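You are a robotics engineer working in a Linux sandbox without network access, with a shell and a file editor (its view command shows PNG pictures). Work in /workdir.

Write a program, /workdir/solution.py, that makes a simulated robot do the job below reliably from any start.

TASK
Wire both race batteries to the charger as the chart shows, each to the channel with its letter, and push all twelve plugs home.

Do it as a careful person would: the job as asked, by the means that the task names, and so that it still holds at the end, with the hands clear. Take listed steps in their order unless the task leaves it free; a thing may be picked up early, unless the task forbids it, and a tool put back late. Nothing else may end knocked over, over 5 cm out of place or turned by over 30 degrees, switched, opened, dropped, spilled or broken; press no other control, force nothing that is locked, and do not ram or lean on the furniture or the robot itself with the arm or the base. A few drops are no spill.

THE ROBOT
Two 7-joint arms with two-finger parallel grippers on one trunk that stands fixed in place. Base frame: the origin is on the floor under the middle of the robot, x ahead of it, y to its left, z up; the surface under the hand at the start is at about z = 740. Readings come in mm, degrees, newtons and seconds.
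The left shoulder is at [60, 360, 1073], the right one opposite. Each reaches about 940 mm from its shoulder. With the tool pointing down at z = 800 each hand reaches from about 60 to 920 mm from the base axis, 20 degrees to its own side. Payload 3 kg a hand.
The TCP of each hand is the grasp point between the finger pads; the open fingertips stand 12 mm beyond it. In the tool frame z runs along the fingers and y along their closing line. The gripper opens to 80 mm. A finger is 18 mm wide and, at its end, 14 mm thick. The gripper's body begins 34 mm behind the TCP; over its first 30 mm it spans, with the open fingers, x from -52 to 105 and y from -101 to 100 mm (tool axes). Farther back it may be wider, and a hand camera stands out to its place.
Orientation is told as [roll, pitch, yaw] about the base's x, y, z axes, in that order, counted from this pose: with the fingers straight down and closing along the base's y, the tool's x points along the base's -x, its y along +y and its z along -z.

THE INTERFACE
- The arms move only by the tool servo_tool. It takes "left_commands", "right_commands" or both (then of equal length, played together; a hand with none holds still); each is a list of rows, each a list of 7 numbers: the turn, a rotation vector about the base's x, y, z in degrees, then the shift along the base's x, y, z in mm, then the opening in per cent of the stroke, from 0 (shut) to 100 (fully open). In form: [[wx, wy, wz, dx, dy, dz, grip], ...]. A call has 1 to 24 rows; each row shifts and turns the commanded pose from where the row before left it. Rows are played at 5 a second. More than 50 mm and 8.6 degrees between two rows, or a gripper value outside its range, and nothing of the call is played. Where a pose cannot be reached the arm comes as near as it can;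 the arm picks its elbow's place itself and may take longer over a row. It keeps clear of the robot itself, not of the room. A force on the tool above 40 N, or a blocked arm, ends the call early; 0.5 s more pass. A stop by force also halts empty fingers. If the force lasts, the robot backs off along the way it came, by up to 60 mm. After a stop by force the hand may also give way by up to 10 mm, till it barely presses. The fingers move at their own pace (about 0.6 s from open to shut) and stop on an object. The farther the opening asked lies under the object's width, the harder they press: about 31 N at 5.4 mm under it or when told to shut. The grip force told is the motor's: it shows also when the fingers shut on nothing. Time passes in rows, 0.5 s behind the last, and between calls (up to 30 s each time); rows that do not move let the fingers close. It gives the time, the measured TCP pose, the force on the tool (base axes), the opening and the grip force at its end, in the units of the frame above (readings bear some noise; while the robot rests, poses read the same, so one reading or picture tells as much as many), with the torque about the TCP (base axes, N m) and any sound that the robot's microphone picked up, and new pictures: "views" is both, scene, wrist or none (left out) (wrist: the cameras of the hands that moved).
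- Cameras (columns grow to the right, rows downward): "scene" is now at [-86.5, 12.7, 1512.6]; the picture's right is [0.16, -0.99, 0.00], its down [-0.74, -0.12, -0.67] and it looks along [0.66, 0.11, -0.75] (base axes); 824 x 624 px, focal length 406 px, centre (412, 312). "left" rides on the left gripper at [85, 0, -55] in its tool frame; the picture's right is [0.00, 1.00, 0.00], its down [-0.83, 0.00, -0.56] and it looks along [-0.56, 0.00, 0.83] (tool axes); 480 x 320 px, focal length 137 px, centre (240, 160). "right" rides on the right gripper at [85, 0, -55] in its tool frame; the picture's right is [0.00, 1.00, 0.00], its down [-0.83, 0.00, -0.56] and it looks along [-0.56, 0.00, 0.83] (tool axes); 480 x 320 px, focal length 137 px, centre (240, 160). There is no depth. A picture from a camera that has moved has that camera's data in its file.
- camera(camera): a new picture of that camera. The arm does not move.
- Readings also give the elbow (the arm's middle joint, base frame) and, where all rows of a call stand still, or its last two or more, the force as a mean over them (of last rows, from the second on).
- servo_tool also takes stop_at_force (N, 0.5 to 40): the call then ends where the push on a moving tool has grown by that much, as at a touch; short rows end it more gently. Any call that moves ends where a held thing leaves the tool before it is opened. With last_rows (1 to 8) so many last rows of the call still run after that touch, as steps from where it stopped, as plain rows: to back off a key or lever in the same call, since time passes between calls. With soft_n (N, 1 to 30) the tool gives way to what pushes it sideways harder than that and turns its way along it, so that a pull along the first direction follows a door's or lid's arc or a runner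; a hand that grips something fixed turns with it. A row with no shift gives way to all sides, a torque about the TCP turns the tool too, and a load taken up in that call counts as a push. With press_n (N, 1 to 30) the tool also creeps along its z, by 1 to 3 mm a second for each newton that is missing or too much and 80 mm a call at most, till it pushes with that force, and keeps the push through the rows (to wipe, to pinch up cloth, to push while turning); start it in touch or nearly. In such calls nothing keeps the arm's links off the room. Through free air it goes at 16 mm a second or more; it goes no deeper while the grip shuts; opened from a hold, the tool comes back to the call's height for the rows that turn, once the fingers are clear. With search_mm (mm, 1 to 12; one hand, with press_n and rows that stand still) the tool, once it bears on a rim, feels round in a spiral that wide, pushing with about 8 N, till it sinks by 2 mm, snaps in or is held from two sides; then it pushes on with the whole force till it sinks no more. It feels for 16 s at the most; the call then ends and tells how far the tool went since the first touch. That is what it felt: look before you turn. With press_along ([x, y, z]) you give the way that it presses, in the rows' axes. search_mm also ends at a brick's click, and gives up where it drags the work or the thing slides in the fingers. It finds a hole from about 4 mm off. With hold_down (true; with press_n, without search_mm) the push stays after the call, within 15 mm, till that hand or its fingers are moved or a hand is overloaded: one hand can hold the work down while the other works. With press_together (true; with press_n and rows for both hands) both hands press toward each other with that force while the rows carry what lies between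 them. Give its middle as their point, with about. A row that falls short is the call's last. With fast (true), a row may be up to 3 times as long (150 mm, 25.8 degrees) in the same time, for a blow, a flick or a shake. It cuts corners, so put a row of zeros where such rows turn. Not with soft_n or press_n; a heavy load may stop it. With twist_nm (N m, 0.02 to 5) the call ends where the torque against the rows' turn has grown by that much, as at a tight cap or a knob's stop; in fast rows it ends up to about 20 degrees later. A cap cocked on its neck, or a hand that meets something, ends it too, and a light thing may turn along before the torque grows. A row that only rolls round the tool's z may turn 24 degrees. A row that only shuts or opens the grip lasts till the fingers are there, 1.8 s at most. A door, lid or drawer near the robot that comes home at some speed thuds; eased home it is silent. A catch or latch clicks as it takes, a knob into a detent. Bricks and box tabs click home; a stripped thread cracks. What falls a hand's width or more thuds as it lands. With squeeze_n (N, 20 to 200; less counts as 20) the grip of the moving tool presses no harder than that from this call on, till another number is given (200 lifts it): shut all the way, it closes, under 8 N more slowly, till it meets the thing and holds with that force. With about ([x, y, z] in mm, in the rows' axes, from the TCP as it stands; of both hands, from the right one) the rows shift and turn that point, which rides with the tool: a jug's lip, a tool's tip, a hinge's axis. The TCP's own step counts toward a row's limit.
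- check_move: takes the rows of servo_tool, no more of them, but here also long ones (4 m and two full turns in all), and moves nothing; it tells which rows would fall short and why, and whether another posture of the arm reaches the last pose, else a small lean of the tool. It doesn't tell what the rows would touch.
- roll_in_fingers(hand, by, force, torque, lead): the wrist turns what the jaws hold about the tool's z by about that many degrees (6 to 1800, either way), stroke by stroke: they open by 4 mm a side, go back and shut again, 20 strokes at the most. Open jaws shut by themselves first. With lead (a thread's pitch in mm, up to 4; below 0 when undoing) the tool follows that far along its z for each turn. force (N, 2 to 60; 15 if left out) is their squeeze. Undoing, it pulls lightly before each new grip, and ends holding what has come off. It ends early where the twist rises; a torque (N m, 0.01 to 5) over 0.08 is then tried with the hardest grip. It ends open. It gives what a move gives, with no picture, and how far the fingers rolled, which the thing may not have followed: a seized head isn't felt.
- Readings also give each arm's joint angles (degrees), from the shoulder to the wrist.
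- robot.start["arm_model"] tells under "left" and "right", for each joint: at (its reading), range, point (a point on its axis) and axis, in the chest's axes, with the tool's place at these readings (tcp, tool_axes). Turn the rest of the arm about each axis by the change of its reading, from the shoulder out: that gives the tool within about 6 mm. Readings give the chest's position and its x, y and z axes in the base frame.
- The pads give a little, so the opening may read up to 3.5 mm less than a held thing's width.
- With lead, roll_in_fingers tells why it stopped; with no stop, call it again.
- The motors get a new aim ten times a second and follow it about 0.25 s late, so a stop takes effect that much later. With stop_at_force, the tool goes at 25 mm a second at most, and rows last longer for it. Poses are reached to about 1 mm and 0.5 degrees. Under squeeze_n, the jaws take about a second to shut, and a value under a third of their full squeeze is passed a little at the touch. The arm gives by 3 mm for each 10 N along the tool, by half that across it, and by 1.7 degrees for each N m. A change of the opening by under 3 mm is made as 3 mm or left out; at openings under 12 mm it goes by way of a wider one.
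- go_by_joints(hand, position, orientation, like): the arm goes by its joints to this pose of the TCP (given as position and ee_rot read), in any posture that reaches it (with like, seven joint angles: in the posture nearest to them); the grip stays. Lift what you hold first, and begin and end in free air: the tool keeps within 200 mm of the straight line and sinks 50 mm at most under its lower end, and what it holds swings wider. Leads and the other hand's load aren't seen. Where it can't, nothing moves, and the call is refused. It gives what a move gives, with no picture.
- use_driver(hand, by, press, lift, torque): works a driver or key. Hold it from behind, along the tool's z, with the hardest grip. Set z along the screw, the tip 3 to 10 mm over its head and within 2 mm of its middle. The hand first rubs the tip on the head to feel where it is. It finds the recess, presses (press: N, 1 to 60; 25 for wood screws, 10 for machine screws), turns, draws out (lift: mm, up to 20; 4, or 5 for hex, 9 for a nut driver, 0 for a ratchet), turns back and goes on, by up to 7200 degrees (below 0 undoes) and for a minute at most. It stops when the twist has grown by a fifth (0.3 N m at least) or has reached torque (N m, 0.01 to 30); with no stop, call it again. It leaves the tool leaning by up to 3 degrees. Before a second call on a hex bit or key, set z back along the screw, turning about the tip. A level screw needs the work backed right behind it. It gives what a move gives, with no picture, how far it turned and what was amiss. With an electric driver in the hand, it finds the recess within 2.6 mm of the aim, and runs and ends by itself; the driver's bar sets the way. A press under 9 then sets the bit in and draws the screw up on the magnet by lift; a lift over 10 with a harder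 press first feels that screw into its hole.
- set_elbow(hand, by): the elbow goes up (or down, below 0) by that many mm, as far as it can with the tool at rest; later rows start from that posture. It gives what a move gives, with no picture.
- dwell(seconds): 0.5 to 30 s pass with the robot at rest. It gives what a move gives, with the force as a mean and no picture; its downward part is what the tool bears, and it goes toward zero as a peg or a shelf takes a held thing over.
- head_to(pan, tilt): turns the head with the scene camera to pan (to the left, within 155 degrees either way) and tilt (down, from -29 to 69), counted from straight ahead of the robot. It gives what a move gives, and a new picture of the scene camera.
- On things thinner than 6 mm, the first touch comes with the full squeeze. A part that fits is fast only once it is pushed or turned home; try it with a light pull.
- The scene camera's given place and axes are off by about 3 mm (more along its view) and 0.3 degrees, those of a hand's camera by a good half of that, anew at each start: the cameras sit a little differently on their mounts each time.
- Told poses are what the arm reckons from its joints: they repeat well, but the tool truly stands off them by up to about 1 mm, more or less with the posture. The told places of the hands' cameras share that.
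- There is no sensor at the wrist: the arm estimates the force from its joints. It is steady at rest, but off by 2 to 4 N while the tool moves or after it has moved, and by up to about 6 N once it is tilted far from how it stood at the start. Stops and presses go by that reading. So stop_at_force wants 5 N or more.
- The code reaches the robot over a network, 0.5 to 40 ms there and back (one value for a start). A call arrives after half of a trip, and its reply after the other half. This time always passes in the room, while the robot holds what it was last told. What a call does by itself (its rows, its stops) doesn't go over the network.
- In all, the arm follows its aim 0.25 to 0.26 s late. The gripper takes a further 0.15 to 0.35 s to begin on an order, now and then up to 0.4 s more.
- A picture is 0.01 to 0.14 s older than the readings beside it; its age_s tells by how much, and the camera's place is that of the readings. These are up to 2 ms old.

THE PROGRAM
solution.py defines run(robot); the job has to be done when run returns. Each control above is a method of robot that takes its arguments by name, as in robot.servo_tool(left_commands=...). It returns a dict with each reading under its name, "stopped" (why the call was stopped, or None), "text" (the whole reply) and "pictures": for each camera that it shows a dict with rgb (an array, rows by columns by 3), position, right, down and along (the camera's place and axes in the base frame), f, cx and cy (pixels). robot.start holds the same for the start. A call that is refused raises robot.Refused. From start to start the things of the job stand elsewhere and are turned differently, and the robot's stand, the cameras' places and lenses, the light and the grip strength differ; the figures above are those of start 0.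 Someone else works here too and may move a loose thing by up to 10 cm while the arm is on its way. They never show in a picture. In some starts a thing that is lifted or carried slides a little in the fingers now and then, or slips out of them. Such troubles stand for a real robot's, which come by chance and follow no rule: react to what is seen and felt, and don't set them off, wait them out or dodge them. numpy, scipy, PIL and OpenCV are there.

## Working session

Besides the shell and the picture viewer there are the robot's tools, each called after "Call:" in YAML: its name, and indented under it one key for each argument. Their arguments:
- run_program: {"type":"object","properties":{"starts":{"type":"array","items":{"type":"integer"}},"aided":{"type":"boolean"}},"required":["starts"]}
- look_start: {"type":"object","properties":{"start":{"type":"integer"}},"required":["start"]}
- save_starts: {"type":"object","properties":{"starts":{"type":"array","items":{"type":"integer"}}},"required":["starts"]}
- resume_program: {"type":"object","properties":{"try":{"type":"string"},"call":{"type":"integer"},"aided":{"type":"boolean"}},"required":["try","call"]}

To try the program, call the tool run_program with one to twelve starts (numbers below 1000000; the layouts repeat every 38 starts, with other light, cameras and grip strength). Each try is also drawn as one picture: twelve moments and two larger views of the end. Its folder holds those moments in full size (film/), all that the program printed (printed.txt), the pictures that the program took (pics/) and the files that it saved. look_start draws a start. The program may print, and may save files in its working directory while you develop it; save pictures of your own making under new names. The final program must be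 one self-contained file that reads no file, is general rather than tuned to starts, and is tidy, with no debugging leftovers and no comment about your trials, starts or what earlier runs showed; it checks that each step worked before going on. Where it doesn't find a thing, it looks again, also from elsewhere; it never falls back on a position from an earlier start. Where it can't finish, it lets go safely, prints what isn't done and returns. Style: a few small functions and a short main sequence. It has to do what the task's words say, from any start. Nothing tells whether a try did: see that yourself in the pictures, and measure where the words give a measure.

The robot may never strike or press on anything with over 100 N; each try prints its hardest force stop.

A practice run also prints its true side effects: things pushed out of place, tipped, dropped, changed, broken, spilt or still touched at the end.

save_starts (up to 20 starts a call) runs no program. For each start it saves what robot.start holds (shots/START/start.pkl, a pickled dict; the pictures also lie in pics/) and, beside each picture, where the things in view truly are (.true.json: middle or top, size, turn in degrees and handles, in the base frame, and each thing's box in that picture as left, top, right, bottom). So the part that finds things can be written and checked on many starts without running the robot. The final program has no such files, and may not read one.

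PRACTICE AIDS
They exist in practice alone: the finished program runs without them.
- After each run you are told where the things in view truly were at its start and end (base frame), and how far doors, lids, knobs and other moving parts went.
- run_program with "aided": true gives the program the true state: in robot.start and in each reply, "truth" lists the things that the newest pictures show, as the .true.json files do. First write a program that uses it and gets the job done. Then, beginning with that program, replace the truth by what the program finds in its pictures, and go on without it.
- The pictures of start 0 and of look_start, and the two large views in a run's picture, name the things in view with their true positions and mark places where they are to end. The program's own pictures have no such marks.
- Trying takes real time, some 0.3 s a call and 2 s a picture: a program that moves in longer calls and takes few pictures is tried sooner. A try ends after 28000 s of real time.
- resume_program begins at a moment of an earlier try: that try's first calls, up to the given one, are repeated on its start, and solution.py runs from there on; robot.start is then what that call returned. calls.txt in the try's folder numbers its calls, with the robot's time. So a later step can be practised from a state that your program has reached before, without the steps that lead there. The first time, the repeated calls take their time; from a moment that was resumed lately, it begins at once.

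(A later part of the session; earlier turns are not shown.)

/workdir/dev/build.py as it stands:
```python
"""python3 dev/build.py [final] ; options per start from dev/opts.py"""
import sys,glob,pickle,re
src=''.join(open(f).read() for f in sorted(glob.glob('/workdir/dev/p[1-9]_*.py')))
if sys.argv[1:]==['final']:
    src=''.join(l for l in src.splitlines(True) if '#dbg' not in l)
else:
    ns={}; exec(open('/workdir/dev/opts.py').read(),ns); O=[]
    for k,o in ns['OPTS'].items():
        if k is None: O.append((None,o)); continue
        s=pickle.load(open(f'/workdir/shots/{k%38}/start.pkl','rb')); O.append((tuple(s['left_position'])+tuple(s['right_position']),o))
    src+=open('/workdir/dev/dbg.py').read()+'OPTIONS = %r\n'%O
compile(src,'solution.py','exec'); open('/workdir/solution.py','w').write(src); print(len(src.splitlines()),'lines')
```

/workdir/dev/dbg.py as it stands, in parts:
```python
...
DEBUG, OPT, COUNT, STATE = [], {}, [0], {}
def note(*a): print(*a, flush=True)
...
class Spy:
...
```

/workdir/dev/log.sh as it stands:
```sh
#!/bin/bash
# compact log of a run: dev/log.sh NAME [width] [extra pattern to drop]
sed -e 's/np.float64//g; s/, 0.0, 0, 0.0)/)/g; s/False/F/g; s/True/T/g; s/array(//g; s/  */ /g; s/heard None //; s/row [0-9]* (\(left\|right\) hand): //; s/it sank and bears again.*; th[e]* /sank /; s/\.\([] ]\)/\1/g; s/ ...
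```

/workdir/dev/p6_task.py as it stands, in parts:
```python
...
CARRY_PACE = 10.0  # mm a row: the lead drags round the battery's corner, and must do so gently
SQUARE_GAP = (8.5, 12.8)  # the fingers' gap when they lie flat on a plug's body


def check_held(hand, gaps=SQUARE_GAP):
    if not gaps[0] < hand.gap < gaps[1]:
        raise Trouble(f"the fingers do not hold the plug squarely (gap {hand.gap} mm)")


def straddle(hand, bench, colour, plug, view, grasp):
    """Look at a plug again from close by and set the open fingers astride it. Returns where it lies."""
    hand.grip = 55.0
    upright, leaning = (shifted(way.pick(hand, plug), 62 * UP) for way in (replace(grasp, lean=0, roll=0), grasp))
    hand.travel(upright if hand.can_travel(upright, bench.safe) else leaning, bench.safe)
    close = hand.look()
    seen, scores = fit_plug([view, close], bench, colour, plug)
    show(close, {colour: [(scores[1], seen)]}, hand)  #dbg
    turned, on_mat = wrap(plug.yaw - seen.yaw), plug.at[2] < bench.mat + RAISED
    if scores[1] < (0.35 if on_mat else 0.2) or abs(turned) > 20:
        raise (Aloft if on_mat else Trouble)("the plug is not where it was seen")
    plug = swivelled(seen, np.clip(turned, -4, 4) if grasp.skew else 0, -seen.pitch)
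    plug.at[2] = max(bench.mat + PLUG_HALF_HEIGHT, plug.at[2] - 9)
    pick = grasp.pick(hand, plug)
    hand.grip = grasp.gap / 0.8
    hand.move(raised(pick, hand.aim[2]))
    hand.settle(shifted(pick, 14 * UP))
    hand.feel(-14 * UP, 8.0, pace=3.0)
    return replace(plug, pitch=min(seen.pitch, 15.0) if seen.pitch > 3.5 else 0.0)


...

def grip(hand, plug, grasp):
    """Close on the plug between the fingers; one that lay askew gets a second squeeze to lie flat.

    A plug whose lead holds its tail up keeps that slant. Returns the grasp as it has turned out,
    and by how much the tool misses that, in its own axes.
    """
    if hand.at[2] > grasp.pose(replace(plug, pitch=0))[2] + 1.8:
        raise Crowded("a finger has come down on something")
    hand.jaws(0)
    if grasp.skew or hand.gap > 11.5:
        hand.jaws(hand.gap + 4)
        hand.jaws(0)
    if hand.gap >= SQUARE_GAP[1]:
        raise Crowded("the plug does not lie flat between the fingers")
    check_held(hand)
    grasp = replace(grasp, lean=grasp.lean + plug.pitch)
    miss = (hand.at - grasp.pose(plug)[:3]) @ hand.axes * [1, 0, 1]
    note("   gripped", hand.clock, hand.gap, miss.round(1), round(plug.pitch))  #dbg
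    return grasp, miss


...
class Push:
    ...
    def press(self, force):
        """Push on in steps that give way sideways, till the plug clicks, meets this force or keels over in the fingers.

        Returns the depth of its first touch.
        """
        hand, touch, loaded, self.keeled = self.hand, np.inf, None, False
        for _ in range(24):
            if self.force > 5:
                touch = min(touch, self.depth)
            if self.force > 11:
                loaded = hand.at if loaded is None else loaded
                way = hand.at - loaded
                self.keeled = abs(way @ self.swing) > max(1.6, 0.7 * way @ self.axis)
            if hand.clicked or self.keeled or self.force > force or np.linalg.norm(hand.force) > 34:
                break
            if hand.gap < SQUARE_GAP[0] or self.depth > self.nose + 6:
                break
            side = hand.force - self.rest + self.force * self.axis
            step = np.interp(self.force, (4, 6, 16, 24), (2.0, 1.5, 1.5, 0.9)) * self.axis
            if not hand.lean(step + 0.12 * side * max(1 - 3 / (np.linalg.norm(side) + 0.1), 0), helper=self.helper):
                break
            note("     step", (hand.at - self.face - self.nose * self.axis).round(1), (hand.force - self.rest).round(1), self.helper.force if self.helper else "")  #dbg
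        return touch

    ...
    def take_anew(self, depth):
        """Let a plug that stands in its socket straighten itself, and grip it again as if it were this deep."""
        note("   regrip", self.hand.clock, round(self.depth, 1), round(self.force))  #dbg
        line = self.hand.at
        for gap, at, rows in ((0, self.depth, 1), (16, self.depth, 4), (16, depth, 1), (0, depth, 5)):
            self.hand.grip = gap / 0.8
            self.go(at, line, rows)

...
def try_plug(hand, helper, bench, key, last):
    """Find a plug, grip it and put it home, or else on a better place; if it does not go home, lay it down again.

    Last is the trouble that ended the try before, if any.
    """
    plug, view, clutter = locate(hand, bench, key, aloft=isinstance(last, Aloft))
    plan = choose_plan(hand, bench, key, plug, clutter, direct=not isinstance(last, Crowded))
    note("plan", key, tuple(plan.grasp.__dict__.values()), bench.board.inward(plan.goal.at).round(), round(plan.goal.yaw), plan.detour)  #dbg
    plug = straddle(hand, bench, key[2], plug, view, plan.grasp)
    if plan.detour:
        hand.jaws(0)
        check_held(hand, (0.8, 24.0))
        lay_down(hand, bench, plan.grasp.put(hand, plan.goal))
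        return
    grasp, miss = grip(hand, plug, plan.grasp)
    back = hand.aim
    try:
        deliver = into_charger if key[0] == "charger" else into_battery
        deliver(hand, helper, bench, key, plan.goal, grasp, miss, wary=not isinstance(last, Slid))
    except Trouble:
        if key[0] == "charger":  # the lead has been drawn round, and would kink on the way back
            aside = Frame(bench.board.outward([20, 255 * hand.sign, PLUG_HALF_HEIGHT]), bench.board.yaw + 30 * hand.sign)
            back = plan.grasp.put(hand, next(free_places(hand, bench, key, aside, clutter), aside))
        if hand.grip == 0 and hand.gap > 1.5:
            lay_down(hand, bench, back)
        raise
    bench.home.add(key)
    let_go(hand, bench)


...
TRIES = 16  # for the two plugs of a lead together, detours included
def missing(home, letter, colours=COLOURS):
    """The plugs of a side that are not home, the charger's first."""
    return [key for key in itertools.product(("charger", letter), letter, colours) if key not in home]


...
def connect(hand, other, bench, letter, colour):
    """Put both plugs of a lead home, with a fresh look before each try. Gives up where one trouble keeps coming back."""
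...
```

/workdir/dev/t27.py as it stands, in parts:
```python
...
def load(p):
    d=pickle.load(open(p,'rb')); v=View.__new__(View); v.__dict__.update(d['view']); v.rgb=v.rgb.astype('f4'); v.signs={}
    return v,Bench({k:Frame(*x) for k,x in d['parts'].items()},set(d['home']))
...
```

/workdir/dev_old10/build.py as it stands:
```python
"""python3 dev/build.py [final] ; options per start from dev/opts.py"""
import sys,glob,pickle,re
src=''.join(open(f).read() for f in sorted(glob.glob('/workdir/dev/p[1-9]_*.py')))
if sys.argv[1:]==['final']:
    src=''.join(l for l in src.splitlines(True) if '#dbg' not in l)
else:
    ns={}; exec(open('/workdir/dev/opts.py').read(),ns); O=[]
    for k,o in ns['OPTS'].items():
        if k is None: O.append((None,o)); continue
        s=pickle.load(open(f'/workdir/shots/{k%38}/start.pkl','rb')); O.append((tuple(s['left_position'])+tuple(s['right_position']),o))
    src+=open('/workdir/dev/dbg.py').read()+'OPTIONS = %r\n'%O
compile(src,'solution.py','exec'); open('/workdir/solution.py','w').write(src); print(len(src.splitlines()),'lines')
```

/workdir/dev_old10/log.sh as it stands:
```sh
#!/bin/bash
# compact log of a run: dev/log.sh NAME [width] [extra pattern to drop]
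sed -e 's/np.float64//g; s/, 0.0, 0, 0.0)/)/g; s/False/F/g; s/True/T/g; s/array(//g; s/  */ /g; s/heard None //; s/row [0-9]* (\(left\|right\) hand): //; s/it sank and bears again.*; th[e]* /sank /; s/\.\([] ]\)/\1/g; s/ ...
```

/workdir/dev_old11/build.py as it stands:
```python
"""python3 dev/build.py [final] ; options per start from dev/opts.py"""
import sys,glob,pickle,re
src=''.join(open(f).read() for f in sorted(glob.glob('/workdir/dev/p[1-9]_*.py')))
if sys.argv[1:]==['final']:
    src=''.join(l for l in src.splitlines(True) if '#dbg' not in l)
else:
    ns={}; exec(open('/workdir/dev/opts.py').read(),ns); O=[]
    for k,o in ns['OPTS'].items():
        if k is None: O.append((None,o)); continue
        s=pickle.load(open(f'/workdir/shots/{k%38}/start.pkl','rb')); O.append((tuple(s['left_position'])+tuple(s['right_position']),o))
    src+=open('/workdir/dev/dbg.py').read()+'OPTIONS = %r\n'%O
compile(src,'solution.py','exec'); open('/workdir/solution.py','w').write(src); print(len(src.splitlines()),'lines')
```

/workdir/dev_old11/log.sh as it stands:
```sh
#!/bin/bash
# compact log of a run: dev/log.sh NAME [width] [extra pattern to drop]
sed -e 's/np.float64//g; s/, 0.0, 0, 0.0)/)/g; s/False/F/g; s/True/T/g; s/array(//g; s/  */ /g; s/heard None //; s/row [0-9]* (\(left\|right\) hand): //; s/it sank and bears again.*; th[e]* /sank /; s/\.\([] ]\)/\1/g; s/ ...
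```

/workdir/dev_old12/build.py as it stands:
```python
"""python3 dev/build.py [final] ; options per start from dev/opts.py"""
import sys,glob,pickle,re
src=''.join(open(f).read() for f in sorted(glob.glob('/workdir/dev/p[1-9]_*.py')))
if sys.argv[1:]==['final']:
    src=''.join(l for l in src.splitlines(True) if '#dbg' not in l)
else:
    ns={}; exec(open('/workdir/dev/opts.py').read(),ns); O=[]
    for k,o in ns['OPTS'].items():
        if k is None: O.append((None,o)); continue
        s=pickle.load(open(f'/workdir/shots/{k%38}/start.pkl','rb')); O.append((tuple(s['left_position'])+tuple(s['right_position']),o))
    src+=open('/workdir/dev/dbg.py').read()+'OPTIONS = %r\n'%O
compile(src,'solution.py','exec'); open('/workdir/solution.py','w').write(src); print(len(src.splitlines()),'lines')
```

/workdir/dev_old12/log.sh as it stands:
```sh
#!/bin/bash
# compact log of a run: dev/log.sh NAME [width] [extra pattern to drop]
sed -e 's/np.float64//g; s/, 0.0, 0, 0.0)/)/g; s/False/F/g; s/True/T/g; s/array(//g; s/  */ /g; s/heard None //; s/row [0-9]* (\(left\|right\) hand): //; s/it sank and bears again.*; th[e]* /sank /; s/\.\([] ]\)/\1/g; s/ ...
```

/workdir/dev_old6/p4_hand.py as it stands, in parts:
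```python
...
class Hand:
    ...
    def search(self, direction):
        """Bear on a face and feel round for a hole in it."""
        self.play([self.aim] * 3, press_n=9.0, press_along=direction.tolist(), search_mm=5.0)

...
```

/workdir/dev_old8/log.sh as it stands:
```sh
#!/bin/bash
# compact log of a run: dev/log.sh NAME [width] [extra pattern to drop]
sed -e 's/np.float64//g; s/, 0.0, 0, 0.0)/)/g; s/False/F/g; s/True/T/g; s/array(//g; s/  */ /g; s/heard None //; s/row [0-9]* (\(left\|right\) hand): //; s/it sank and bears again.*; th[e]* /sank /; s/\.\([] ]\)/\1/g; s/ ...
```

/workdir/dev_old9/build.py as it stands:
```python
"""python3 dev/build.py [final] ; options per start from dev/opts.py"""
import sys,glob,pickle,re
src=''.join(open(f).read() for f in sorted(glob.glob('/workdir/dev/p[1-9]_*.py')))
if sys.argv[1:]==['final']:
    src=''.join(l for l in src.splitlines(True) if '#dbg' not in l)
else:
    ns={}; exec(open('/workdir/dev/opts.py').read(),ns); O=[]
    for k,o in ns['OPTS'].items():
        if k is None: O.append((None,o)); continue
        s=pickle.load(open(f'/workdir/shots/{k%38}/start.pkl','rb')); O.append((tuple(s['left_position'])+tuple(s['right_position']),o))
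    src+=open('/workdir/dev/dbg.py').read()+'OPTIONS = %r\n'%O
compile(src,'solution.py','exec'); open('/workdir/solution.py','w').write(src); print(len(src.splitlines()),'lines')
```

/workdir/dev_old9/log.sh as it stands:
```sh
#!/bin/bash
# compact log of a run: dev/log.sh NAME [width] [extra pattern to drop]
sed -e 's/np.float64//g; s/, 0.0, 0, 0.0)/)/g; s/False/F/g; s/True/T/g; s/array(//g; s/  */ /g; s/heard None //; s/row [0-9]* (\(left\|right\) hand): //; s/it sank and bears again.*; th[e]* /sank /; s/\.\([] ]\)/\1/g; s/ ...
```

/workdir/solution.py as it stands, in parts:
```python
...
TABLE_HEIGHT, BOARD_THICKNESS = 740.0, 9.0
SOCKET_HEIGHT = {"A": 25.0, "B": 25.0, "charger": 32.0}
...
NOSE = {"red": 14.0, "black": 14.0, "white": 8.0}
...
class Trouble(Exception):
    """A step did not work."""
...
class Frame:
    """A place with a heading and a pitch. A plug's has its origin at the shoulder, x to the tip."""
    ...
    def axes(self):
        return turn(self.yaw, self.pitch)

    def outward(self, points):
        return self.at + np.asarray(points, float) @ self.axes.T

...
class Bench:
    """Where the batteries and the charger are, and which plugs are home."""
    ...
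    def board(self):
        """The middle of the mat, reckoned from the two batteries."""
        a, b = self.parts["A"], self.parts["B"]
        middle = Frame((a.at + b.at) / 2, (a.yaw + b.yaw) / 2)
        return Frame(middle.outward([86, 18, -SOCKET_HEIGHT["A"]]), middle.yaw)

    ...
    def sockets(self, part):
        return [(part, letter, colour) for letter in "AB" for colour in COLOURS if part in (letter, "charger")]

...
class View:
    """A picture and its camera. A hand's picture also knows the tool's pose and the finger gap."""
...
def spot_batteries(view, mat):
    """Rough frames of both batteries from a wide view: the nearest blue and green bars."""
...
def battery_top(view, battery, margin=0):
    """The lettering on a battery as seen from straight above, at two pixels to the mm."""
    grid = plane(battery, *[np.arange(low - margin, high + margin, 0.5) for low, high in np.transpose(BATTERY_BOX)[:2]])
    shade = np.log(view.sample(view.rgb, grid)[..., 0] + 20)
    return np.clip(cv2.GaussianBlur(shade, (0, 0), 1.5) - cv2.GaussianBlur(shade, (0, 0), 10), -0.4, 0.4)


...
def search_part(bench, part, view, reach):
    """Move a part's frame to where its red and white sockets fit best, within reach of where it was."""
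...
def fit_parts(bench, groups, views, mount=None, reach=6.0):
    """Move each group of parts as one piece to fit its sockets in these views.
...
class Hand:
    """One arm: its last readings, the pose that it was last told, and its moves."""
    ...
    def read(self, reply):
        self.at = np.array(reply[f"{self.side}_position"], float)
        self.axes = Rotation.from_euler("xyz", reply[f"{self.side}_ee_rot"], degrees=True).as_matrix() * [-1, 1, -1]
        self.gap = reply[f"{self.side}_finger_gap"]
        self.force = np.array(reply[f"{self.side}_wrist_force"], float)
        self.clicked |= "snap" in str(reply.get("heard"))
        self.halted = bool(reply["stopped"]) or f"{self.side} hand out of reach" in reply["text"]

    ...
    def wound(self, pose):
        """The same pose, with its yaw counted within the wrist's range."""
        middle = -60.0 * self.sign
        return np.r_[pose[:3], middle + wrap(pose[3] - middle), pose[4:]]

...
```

```bash
cd /workdir; python3 - <<'E'
p='dev/p6_task.py'; s=open(p).read()
def rep(a,b):
    global s
    assert s.count(a)==1,a
    s=s.replace(a,b)
rep('''SQUARE_GAP = (8.5, 12.8)  # the fingers' gap when they lie flat on a plug's body


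def check_held(hand, gaps=SQUARE_GAP):
    if not gaps[0] < hand.gap < gaps[1]:
        raise Trouble(f"the fingers do not hold the plug squarely (gap {hand.gap} mm)")
''','''BODY_GAP = (8.5, 16.5)  # the fingers' gap when they hold a plug's body
FLAT_GAP = 12.8  # beyond this, they hold it by its edges


def check_held(hand, gaps=BODY_GAP):
    if not gaps[0] < hand.gap < gaps[1]:
        raise Trouble(f"the fingers do not hold the plug's body (gap {hand.gap} mm)")
''')
rep('''    return replace(plug, pitch=min(seen.pitch, 15.0) if seen.pitch > 3.5 else 0.0)
''','''    if STATE.get("old"): return replace(plug, pitch=min(seen.pitch, 15.0) if seen.pitch > 3.5 else 0.0)  #dbg
    plug.pitch = np.interp(seen.pitch, (3.4, 3.5, 15, 18, 33), (0, 3.5, 15, 15, 30))
    plug.at[2] = max(plug.at[2], bench.mat + 2 + NOSE[colour] * np.sin(np.radians(plug.pitch)))
    return plug
''')
rep('''def grip(hand, plug, grasp):
    """Close on the plug between the fingers; one that lay askew gets a second squeeze to lie flat.

    A plug whose lead holds its tail up keeps that slant. Returns the grasp as it has turned out,
    and by how much the tool misses that, in its own axes.
    """''','''def grip(hand, key, plug, grasp):
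    """Close on the plug between the fingers; one that lay askew gets a second squeeze to lie flat.

    A plug whose lead holds its tail up keeps that slant, and a round pin for a battery may stay on its edge.
    Returns the grasp as it has turned out, and by how much the tool misses that, in its own axes.
    """''')
rep('''    if hand.gap >= SQUARE_GAP[1]:
''','''    if hand.gap >= (FLAT_GAP if key[0] == "charger" or key[2] == "white" else BODY_GAP[1]):
''')
rep("grip(hand, plug, plan.grasp)","grip(hand, key, plug, plan.grasp)")
s=s.replace("SQUARE_GAP[0]","BODY_GAP[0]")
rep('''        line = self.hand.at
        for gap, at, rows in ((0, self.depth, 1), (16, self.depth, 4), (16, depth, 1), (0, depth, 5)):''','''        line, wide = self.hand.at, max(16.0, self.hand.gap + 4.5)
        for gap, at, rows in ((0, self.depth, 1), (wide, self.depth, 4), (wide, depth, 1), (0, depth, 5)):''')
assert 'SQUARE_GAP' not in s
open(p,'w').write(s)
E
cat > dev/res215.py <<'E'

import json
def pic(name):
    base='/workdir/runs/049_start215/pics/'+name
    return dict(json.load(open(base+'.json')), rgb=np.asarray(Image.open(base+'.png').convert('RGB')))
def rebuild():
    bench = Bench(spot_batteries(View(pic('005_scene')), TABLE_HEIGHT + BOARD_THICKNESS), set())
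    bench.parts["charger"] = Frame(bench.board.outward([33, 0, SOCKET_HEIGHT["charger"]]), bench.board.yaw)
    views=[View(pic(n+'_right')) for n in ('009','013','016','020','023','027')]; mount=np.zeros(6)
    for part in bench.parts: search_part(bench, part, views[0], 32 if part == "charger" else 20)
    groups=[[p] for p in bench.parts]
    fit_parts(bench, groups, views, mount, reach=8.0); note(fit_parts(bench, groups, views, mount, reach=4.0), mount)
    bench.lettering = battery_top(views[-1], bench.parts['B'])
    bench.home |= {k for p in bench.parts for k in bench.sockets(p)} - {('B','B','black')}
    return bench, mount
_try=try_plug
def try_plug(*a):
    try: _try(*a)
    finally: STATE['old']=False
def run(robot):
    global TRIES
    robot=Spy(robot); bench,mount=rebuild(); STATE['bench']=bench; robot.start=dict(robot.dwell(seconds=0.5), truth=[1])
    h,o=Hand(robot,'right'),Hand(robot,'left'); h.aim=h.wound(h.aim); h.mount[:]=mount; TRIES=4; STATE['old']=True
    connect(h,o,bench,'B','black'); note('not home', missing(bench.home,'B')); print(' '*1500)
E
python3 dev/build.py; cat dev/res215.py >> solution.py; ls runs/049_start215/pics | head -8; python3 -c "
exec(open('/workdir/solution.py').read()); b,m=rebuild(); print(b.parts)"; sed -n 918,926p runs/049_start215/calls.txt
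```

```text
1518 lines
000_left.json
000_left.png
000_right.json
000_right.png
000_scene.json
000_scene.png
006_scene.json
006_scene.png
918 1019.8 s servo_tool
919 1023.0 s servo_tool
920 1024.1 s servo_tool
921 1027.8 s servo_tool
922 1030.3 s servo_tool
923 1031.0 s servo_tool
924 1031.0 s camera
925 1031.1 s check_move
926 1034.8 s servo_tool
Traceback (most recent call last):
  File "<string>", line 2, in <module>
    exec(open('/workdir/solution.py').read()); b,m=rebuild(); print(b.parts)
                                                   ~~~~~~~^^
  File "<string>", line 1525, in rebuild
  File "<string>", line 1523, in pic
FileNotFoundError: [Errno 2] No such file or directory: '/workdir/runs/049_start215/pics/005_scene.json'
```

```bash
cd /workdir; sed -i "s/005_scene/006_scene/" dev/res215.py; python3 dev/build.py; cat dev/res215.py >> solution.py; python3 -c "
exec(open('/workdir/solution.py').read()); b,m=rebuild(); print(b.parts)"
```

```text
1518 lines
[12, 17, 17] [ 1.  -2.5  0.8  0.1  0.1  0. ]
{'A': Frame(at=array([659.1,  26.6, 773.7]), yaw=np.float64(-0.9660665088518872), pitch=0.0), 'B': Frame(at=array([ 656.3, -137.6,  773.7]), yaw=np.float64(-0.9871250626270868), pitch=0.0), 'charger': Frame(at=array([774.8, -39.4, 780.7]), yaw=np.float64(-0.9751191542716234), pitch=0.0)}
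```

Call:
resume_program:
  try: "049_start215"
  call: 922
  aided: true

```text
start 215: the program ran to its end; ended at 1117 s after 85 calls; force stops 1, the hardest at 40 N; side effects: none; picture: runs/050_start215/film.png
truly, at the start (base frame, mm): red lead middle [656.0, 270.0, 752.0]; red plug middle [634.0, 177.0, 754.0], turned 179.0 degrees; red plug middle [676.0, 176.0, 754.0], turned 179.0 degrees; white lead middle [754.0, 269.0, 752.0]; white plug middle [732.0, 178.0, 754.0], turned 179.0 degrees; white plug middle [774.0, 178.0, 754.0], turned 179.0 degrees; black lead middle [852.0, 267.0, 752.0]; black plug middle [830.0, 174.0, 754.0], turned 179.0 degrees; black plug middle [872.0, 173.0, 754.0], turned 179.0 degrees; black lead middle [647.0, -346.0, 752.0]; black plug middle [627.0, -252.0, 754.0], turned -1.0 degrees; black plug middle [669.0, -253.0, 754.0], turned -1.0 degrees; red lead middle [745.0, -348.0, 752.0]; red plug middle [725.0, -254.0, 754.0], turned -1.0 degrees; red plug middle [767.0, -254.0, 754.0], turned -1.0 degrees; white lead middle [843.0, -349.0, 752.0]
truly, at the end (base frame, mm): red lead middle [651.0, 39.0, 795.0]; red plug middle [767.0, 52.0, 781.0], turned -91.0 degrees; red plug middle [661.0, 59.0, 784.0], turned -2.0 degrees; white lead middle [650.0, 6.0, 790.0]; white plug middle [763.0, -10.0, 781.0], turned -96.0 degrees; white plug middle [660.0, 27.0, 787.0], turned -3.0 degrees; black lead middle [688.0, -40.0, 788.0]; black plug middle [767.0, 20.0, 781.0], turned -91.0 degrees; black plug middle [660.0, -5.0, 784.0], turned -1.0 degrees; black lead middle [655.0, -137.0, 807.0]; black plug middle [765.0, -100.0, 781.0], turned -91.0 degrees; black plug middle [657.0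, -169.0, 784.0], turned -179.0 degrees; red lead middle [650.0, -67.0, 796.0]; red plug middle [765.0, -68.0, 781.0], turned -91.0 degrees; red plug middle [658.0, -106.0, 784.0], turned 179.0 degrees; white lead middle [649.0, -121.0, 788.0]
step [-0.3  1.9 11.9] [-3.2 -1.  11. ] 
     step [-0.3  1.6 10.2] [-3.3 -0.9 11.3] 
     step [-0.3  1.5 10. ] [-4.3 -1.3 15.5] 
     step [-0.3  1.5  9.8] [-5.  -0.9 16.6] 
     step [-0.   1.3  9.5] [-5.7 -0.7 17.9] 
     step [-0.   1.2  9.5] [-4.8 -1.4 24.9] 
   peck 1093.0 (2.2, 0) touch -2.4 easy 2.1 depth 4.5 force 25
   rocked 1095.5 4.5 11.5 6 True
   after 11.5 6 True False
   pushed 1095.5 True [ 0.1 -0.   2.5] 11.2 
     step [ 0.1 -0.   2.5] [-1.8 -3.8  9.2] 
     step [-0.  -0.   2.5] [-4.  -4.2 13.3] 
     step [-0.  -0.1  2.4] [-4.5 -5.2 19.2] 
     step [ 0.1 -0.2  2.3] [-6.5 -4.4 22.6] 
   bottom 11.5 11.7 23
   regrip 1098.3 11.7 23
     step [-0.   0.8  2.8] [-2.   0.3  4.3] 
     step [0.1 0.7 2.6] [-3.7  0.2  9.2] 
     step [0.1 0.7 2.6] [-4.3 -0.3 12.1] 
     step [0.1 0.6 2.6] [-5.   0.6 12.2] 
     step [0.1 0.6 2.5] [-7.2 -0.4 19.3] 
     step [0.1 0.6 2.5] [-4.4  0.5 20. ] 
     step [0.1 0.6 2.5] [-5.4 -3.1 27.4] 
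   bottom 11.2 11.5 27 False
not home []
```

```bash
cd /workdir; dev/log.sh 050_start215 170; grep -n "step" runs/050_start215/printed.txt | head -24
```

```text
[12, 17, 17] [1 -2.5 0.8 0.1 0.1 0 ]
 lettering 0.50 [1.5 -0.5]
follow 1035.5 1 [1.4 -0.2 0 ] -0.0
 see#2 1040.0 b 0.93 (8 -213 5) h-29 e(1 0 -1)
plan ('B', 'B', 'black') (25, F, 0.0, 20, 0.0) [-86 -132 25] -91 F
 see#3 1047.1 b 0.82 (8 -212 5) h-29 p4 e(1 0 -2)
 gripped 1055.3 11.2 [0.6 -0 1.3] 4
 held: [0 -0 -3] tilt 8 yaw -179.0
 droop 1.39
 peck 1079.7 (0, 0) touch -2.4 easy 3.9 depth 4.7 force 23
 peck 1093.0 (2.2, 0) touch -2.4 easy 2.1 depth 4.5 force 25
 rocked 1095.5 4.5 11.5 6 T
 after 11.5 6 T F
 pushed 1095.5 T [0.1 -0 2.5] 11.2 
 bottom 11.5 11.7 23
 regrip 1098.3 11.7 23
 bottom 11.2 11.5 27 F
not home []
13:     step [ 0.4  0.1 17.4] [-0.5  0.3 -0.8] 
14:     step [ 0.3 -0.1 16.4] [-0.6 -0.4  2.3] 
15:     step [ 0.3 -0.1 16.4] [-2.5 -0.4  7.2] 
16:     step [ 0.4 -0.1 16.3] [-3.2 -0.3  9.6] 
17:     step [-0.3  2.1 13. ] [-1.4  1.8  4.2] 
18:     step [-0.1  1.8 12.2] [-2.2  1.4  8.9] 
19:     step [-0.   1.7 10.2] [-3.5  2.7  6. ] 
20:     step [-0.1  1.6 10.1] [-2.8  2.  11.4] 
21:     step [-0.1  1.6  9.9] [-3.4  1.1 14.4] 
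22:     step [-0.1  1.5  9.7] [-4.5  1.4 16.9] 
23:     step [0.1 1.4 9.4] [-5.7  0.9 20.9] 
24:     step [0.1 1.3 9.3] [-5.9  0.2 23.4] 
26:     step [ 0.3  2.8 18. ] [ 0.   1.7 -2.1] 
27:     step [ 0.4  2.9 16.1] [ 0.2  2.  -1.8] 
28:     step [ 0.4  2.8 15.9] [-1.4  1.3  3.5] 
29:     step [ 0.4  2.6 15.8] [-3.1  1.5  7.1] 
30:     step [ 0.4  2.5 15.8] [-3.8  1.1 11.1] 
31:     step [-0.3  2.  12.4] [-2.6 -0.7  8.5] 
32:     step [-0.3  1.9 11.9] [-3.2 -1.  11. ] 
33:     step [-0.3  1.6 10.2] [-3.3 -0.9 11.3] 
34:     step [-0.3  1.5 10. ] [-4.3 -1.3 15.5] 
35:     step [-0.3  1.5  9.8] [-5.  -0.9 16.6] 
36:     step [-0.   1.3  9.5] [-5.7 -0.7 17.9] 
37:     step [-0.   1.2  9.5] [-4.8 -1.4 24.9] 
```

```bash
cd /workdir; python3 - <<'E'
import glob,re
for f in sorted(glob.glob('runs/0[345]*/printed.txt')):
    key=None; L=open(f).read().split('\n')
    for i,l in enumerate(L):
        if l.startswith('plan'): key=re.findall(r"'(\w+)'",l)[:3]
        m=re.search(r'peck \S+ (\(.*?\)) touch (\S+) easy (\S+) depth (\S+) force (\S+)',l)
        if m and key and key[0]!='charger':
            t,e,d,F=map(float,m.groups()[1:]); sure=5 if key[2]!='white' else 6.5
            if d>max(t+6.5,3) and not d>min(max(e+1.5,2),sure):
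                held=[x.strip() for x in L[:i] if 'held:' in x][-1:]
                print(f.split('/')[1],key[1:],m[1],t,e,d,F,re.sub(' +',' ',str(held))[18:60])
E
cat dev/inject3.py
```

```text
050_start215 ['B', 'black'] (0, 0) -2.4 3.9 4.7 23.0  [ 0. -0. -3.] tilt 8 yaw -179.0']
_grip, _try = grip, try_plug
DONE = set()
def try_plug(hand, helper, bench, key, last):
    STATE['now'] = key
    return _try(hand, helper, bench, key, last)
def grip(hand, plug, grasp):
    key = STATE['now']
    if key[0] == 'charger' or key in DONE: return _grip(hand, plug, grasp)
    DONE.add(key); pivot = OPT['leads'][key[2]]
    flat = replace(plug, pitch=0); nominal = grasp.pick(hand, flat); other = replace(grasp, lean=grasp.lean - pivot)
    pose = other.pick(hand, flat)
    local = (flat.outward([-12, 0, 0]) - nominal[:3]) @ tool_axes(nominal)
    pose[:3] = flat.outward([-12, 0, 0]) - tool_axes(pose) @ local
    lift = max(other.pose(flat)[2] - 0.5 - pose[2], 0)
    hand.settle(shifted(pose, lift * UP))
    hand.jaws(0)
    if grasp.skew or hand.gap > 11.5:
        hand.jaws(hand.gap + 4); hand.jaws(0)
    note('INJECT', hand.gap, round(plug.pitch), pivot)
    g = replace(grasp, lean=grasp.lean + plug.pitch)
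    miss = (nominal[:3] + lift * UP - g.pose(plug)[:3]) @ tool_axes(nominal) * [1, 0, 1]
    hand.move(shifted(hand.aim, 15 * UP), shifted(nominal, 25 * UP), pace=10.0)
    return g, miss
def _run(robot):
    hands, home = {"A": Hand(robot, "left"), "B": Hand(robot, "right")}, set()
    for hand in hands.values():
        withdraw(hand)
    letter = OPT['side']; hand, other = hands[letter], hands['AB'.replace(letter, '')]
    bench = measure(robot, hand, letter, home)
    try:
        for colour in OPT['leads']:
            connect(hand, other, bench, letter, colour)
    except Trouble as t:
        print('side', letter, ':', t)
    print('not home:', missing(home, letter, list(OPT['leads'])))
TRIES = 5
```

```bash
cd /workdir; sed -e 's/def grip(hand, plug, grasp):/def grip(hand, key, plug, grasp):/; s/_grip(hand, plug, grasp)/_grip(hand, key, plug, grasp)/; s/^    STATE\[.now.\] = key$/    STATE["now"] = key\n    if hand.clock > 345: raise Lost("time cap")/' dev/inject3.py > dev/inject4.py; echo "open('/workdir/dev/opts.py').read()" >> dev/inject4.py
cat > dev/opts.py <<'E'
def o(side,**leads): return dict(side=side,leads=leads)
OPTS={5:o('A',red=9),11:o('A',black=9),1:o('A',red=13),3:o('A',black=13),2:o('B',black=13),4:o('B',black=-16),6:o('B',black=11),7:o('A',red=-16)}
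E
python3 dev/build.py; cat dev/inject4.py >> solution.py; python3 -c "compile(open('/workdir/solution.py').read(),'s','exec')"; head -8 dev/inject4.py
```

```text
1518 lines
_grip, _try = grip, try_plug
DONE = set()
def try_plug(hand, helper, bench, key, last):
    STATE["now"] = key
    if hand.clock > 345: raise Lost("time cap")
    return _try(hand, helper, bench, key, last)
def grip(hand, key, plug, grasp):
    key = STATE['now']
```

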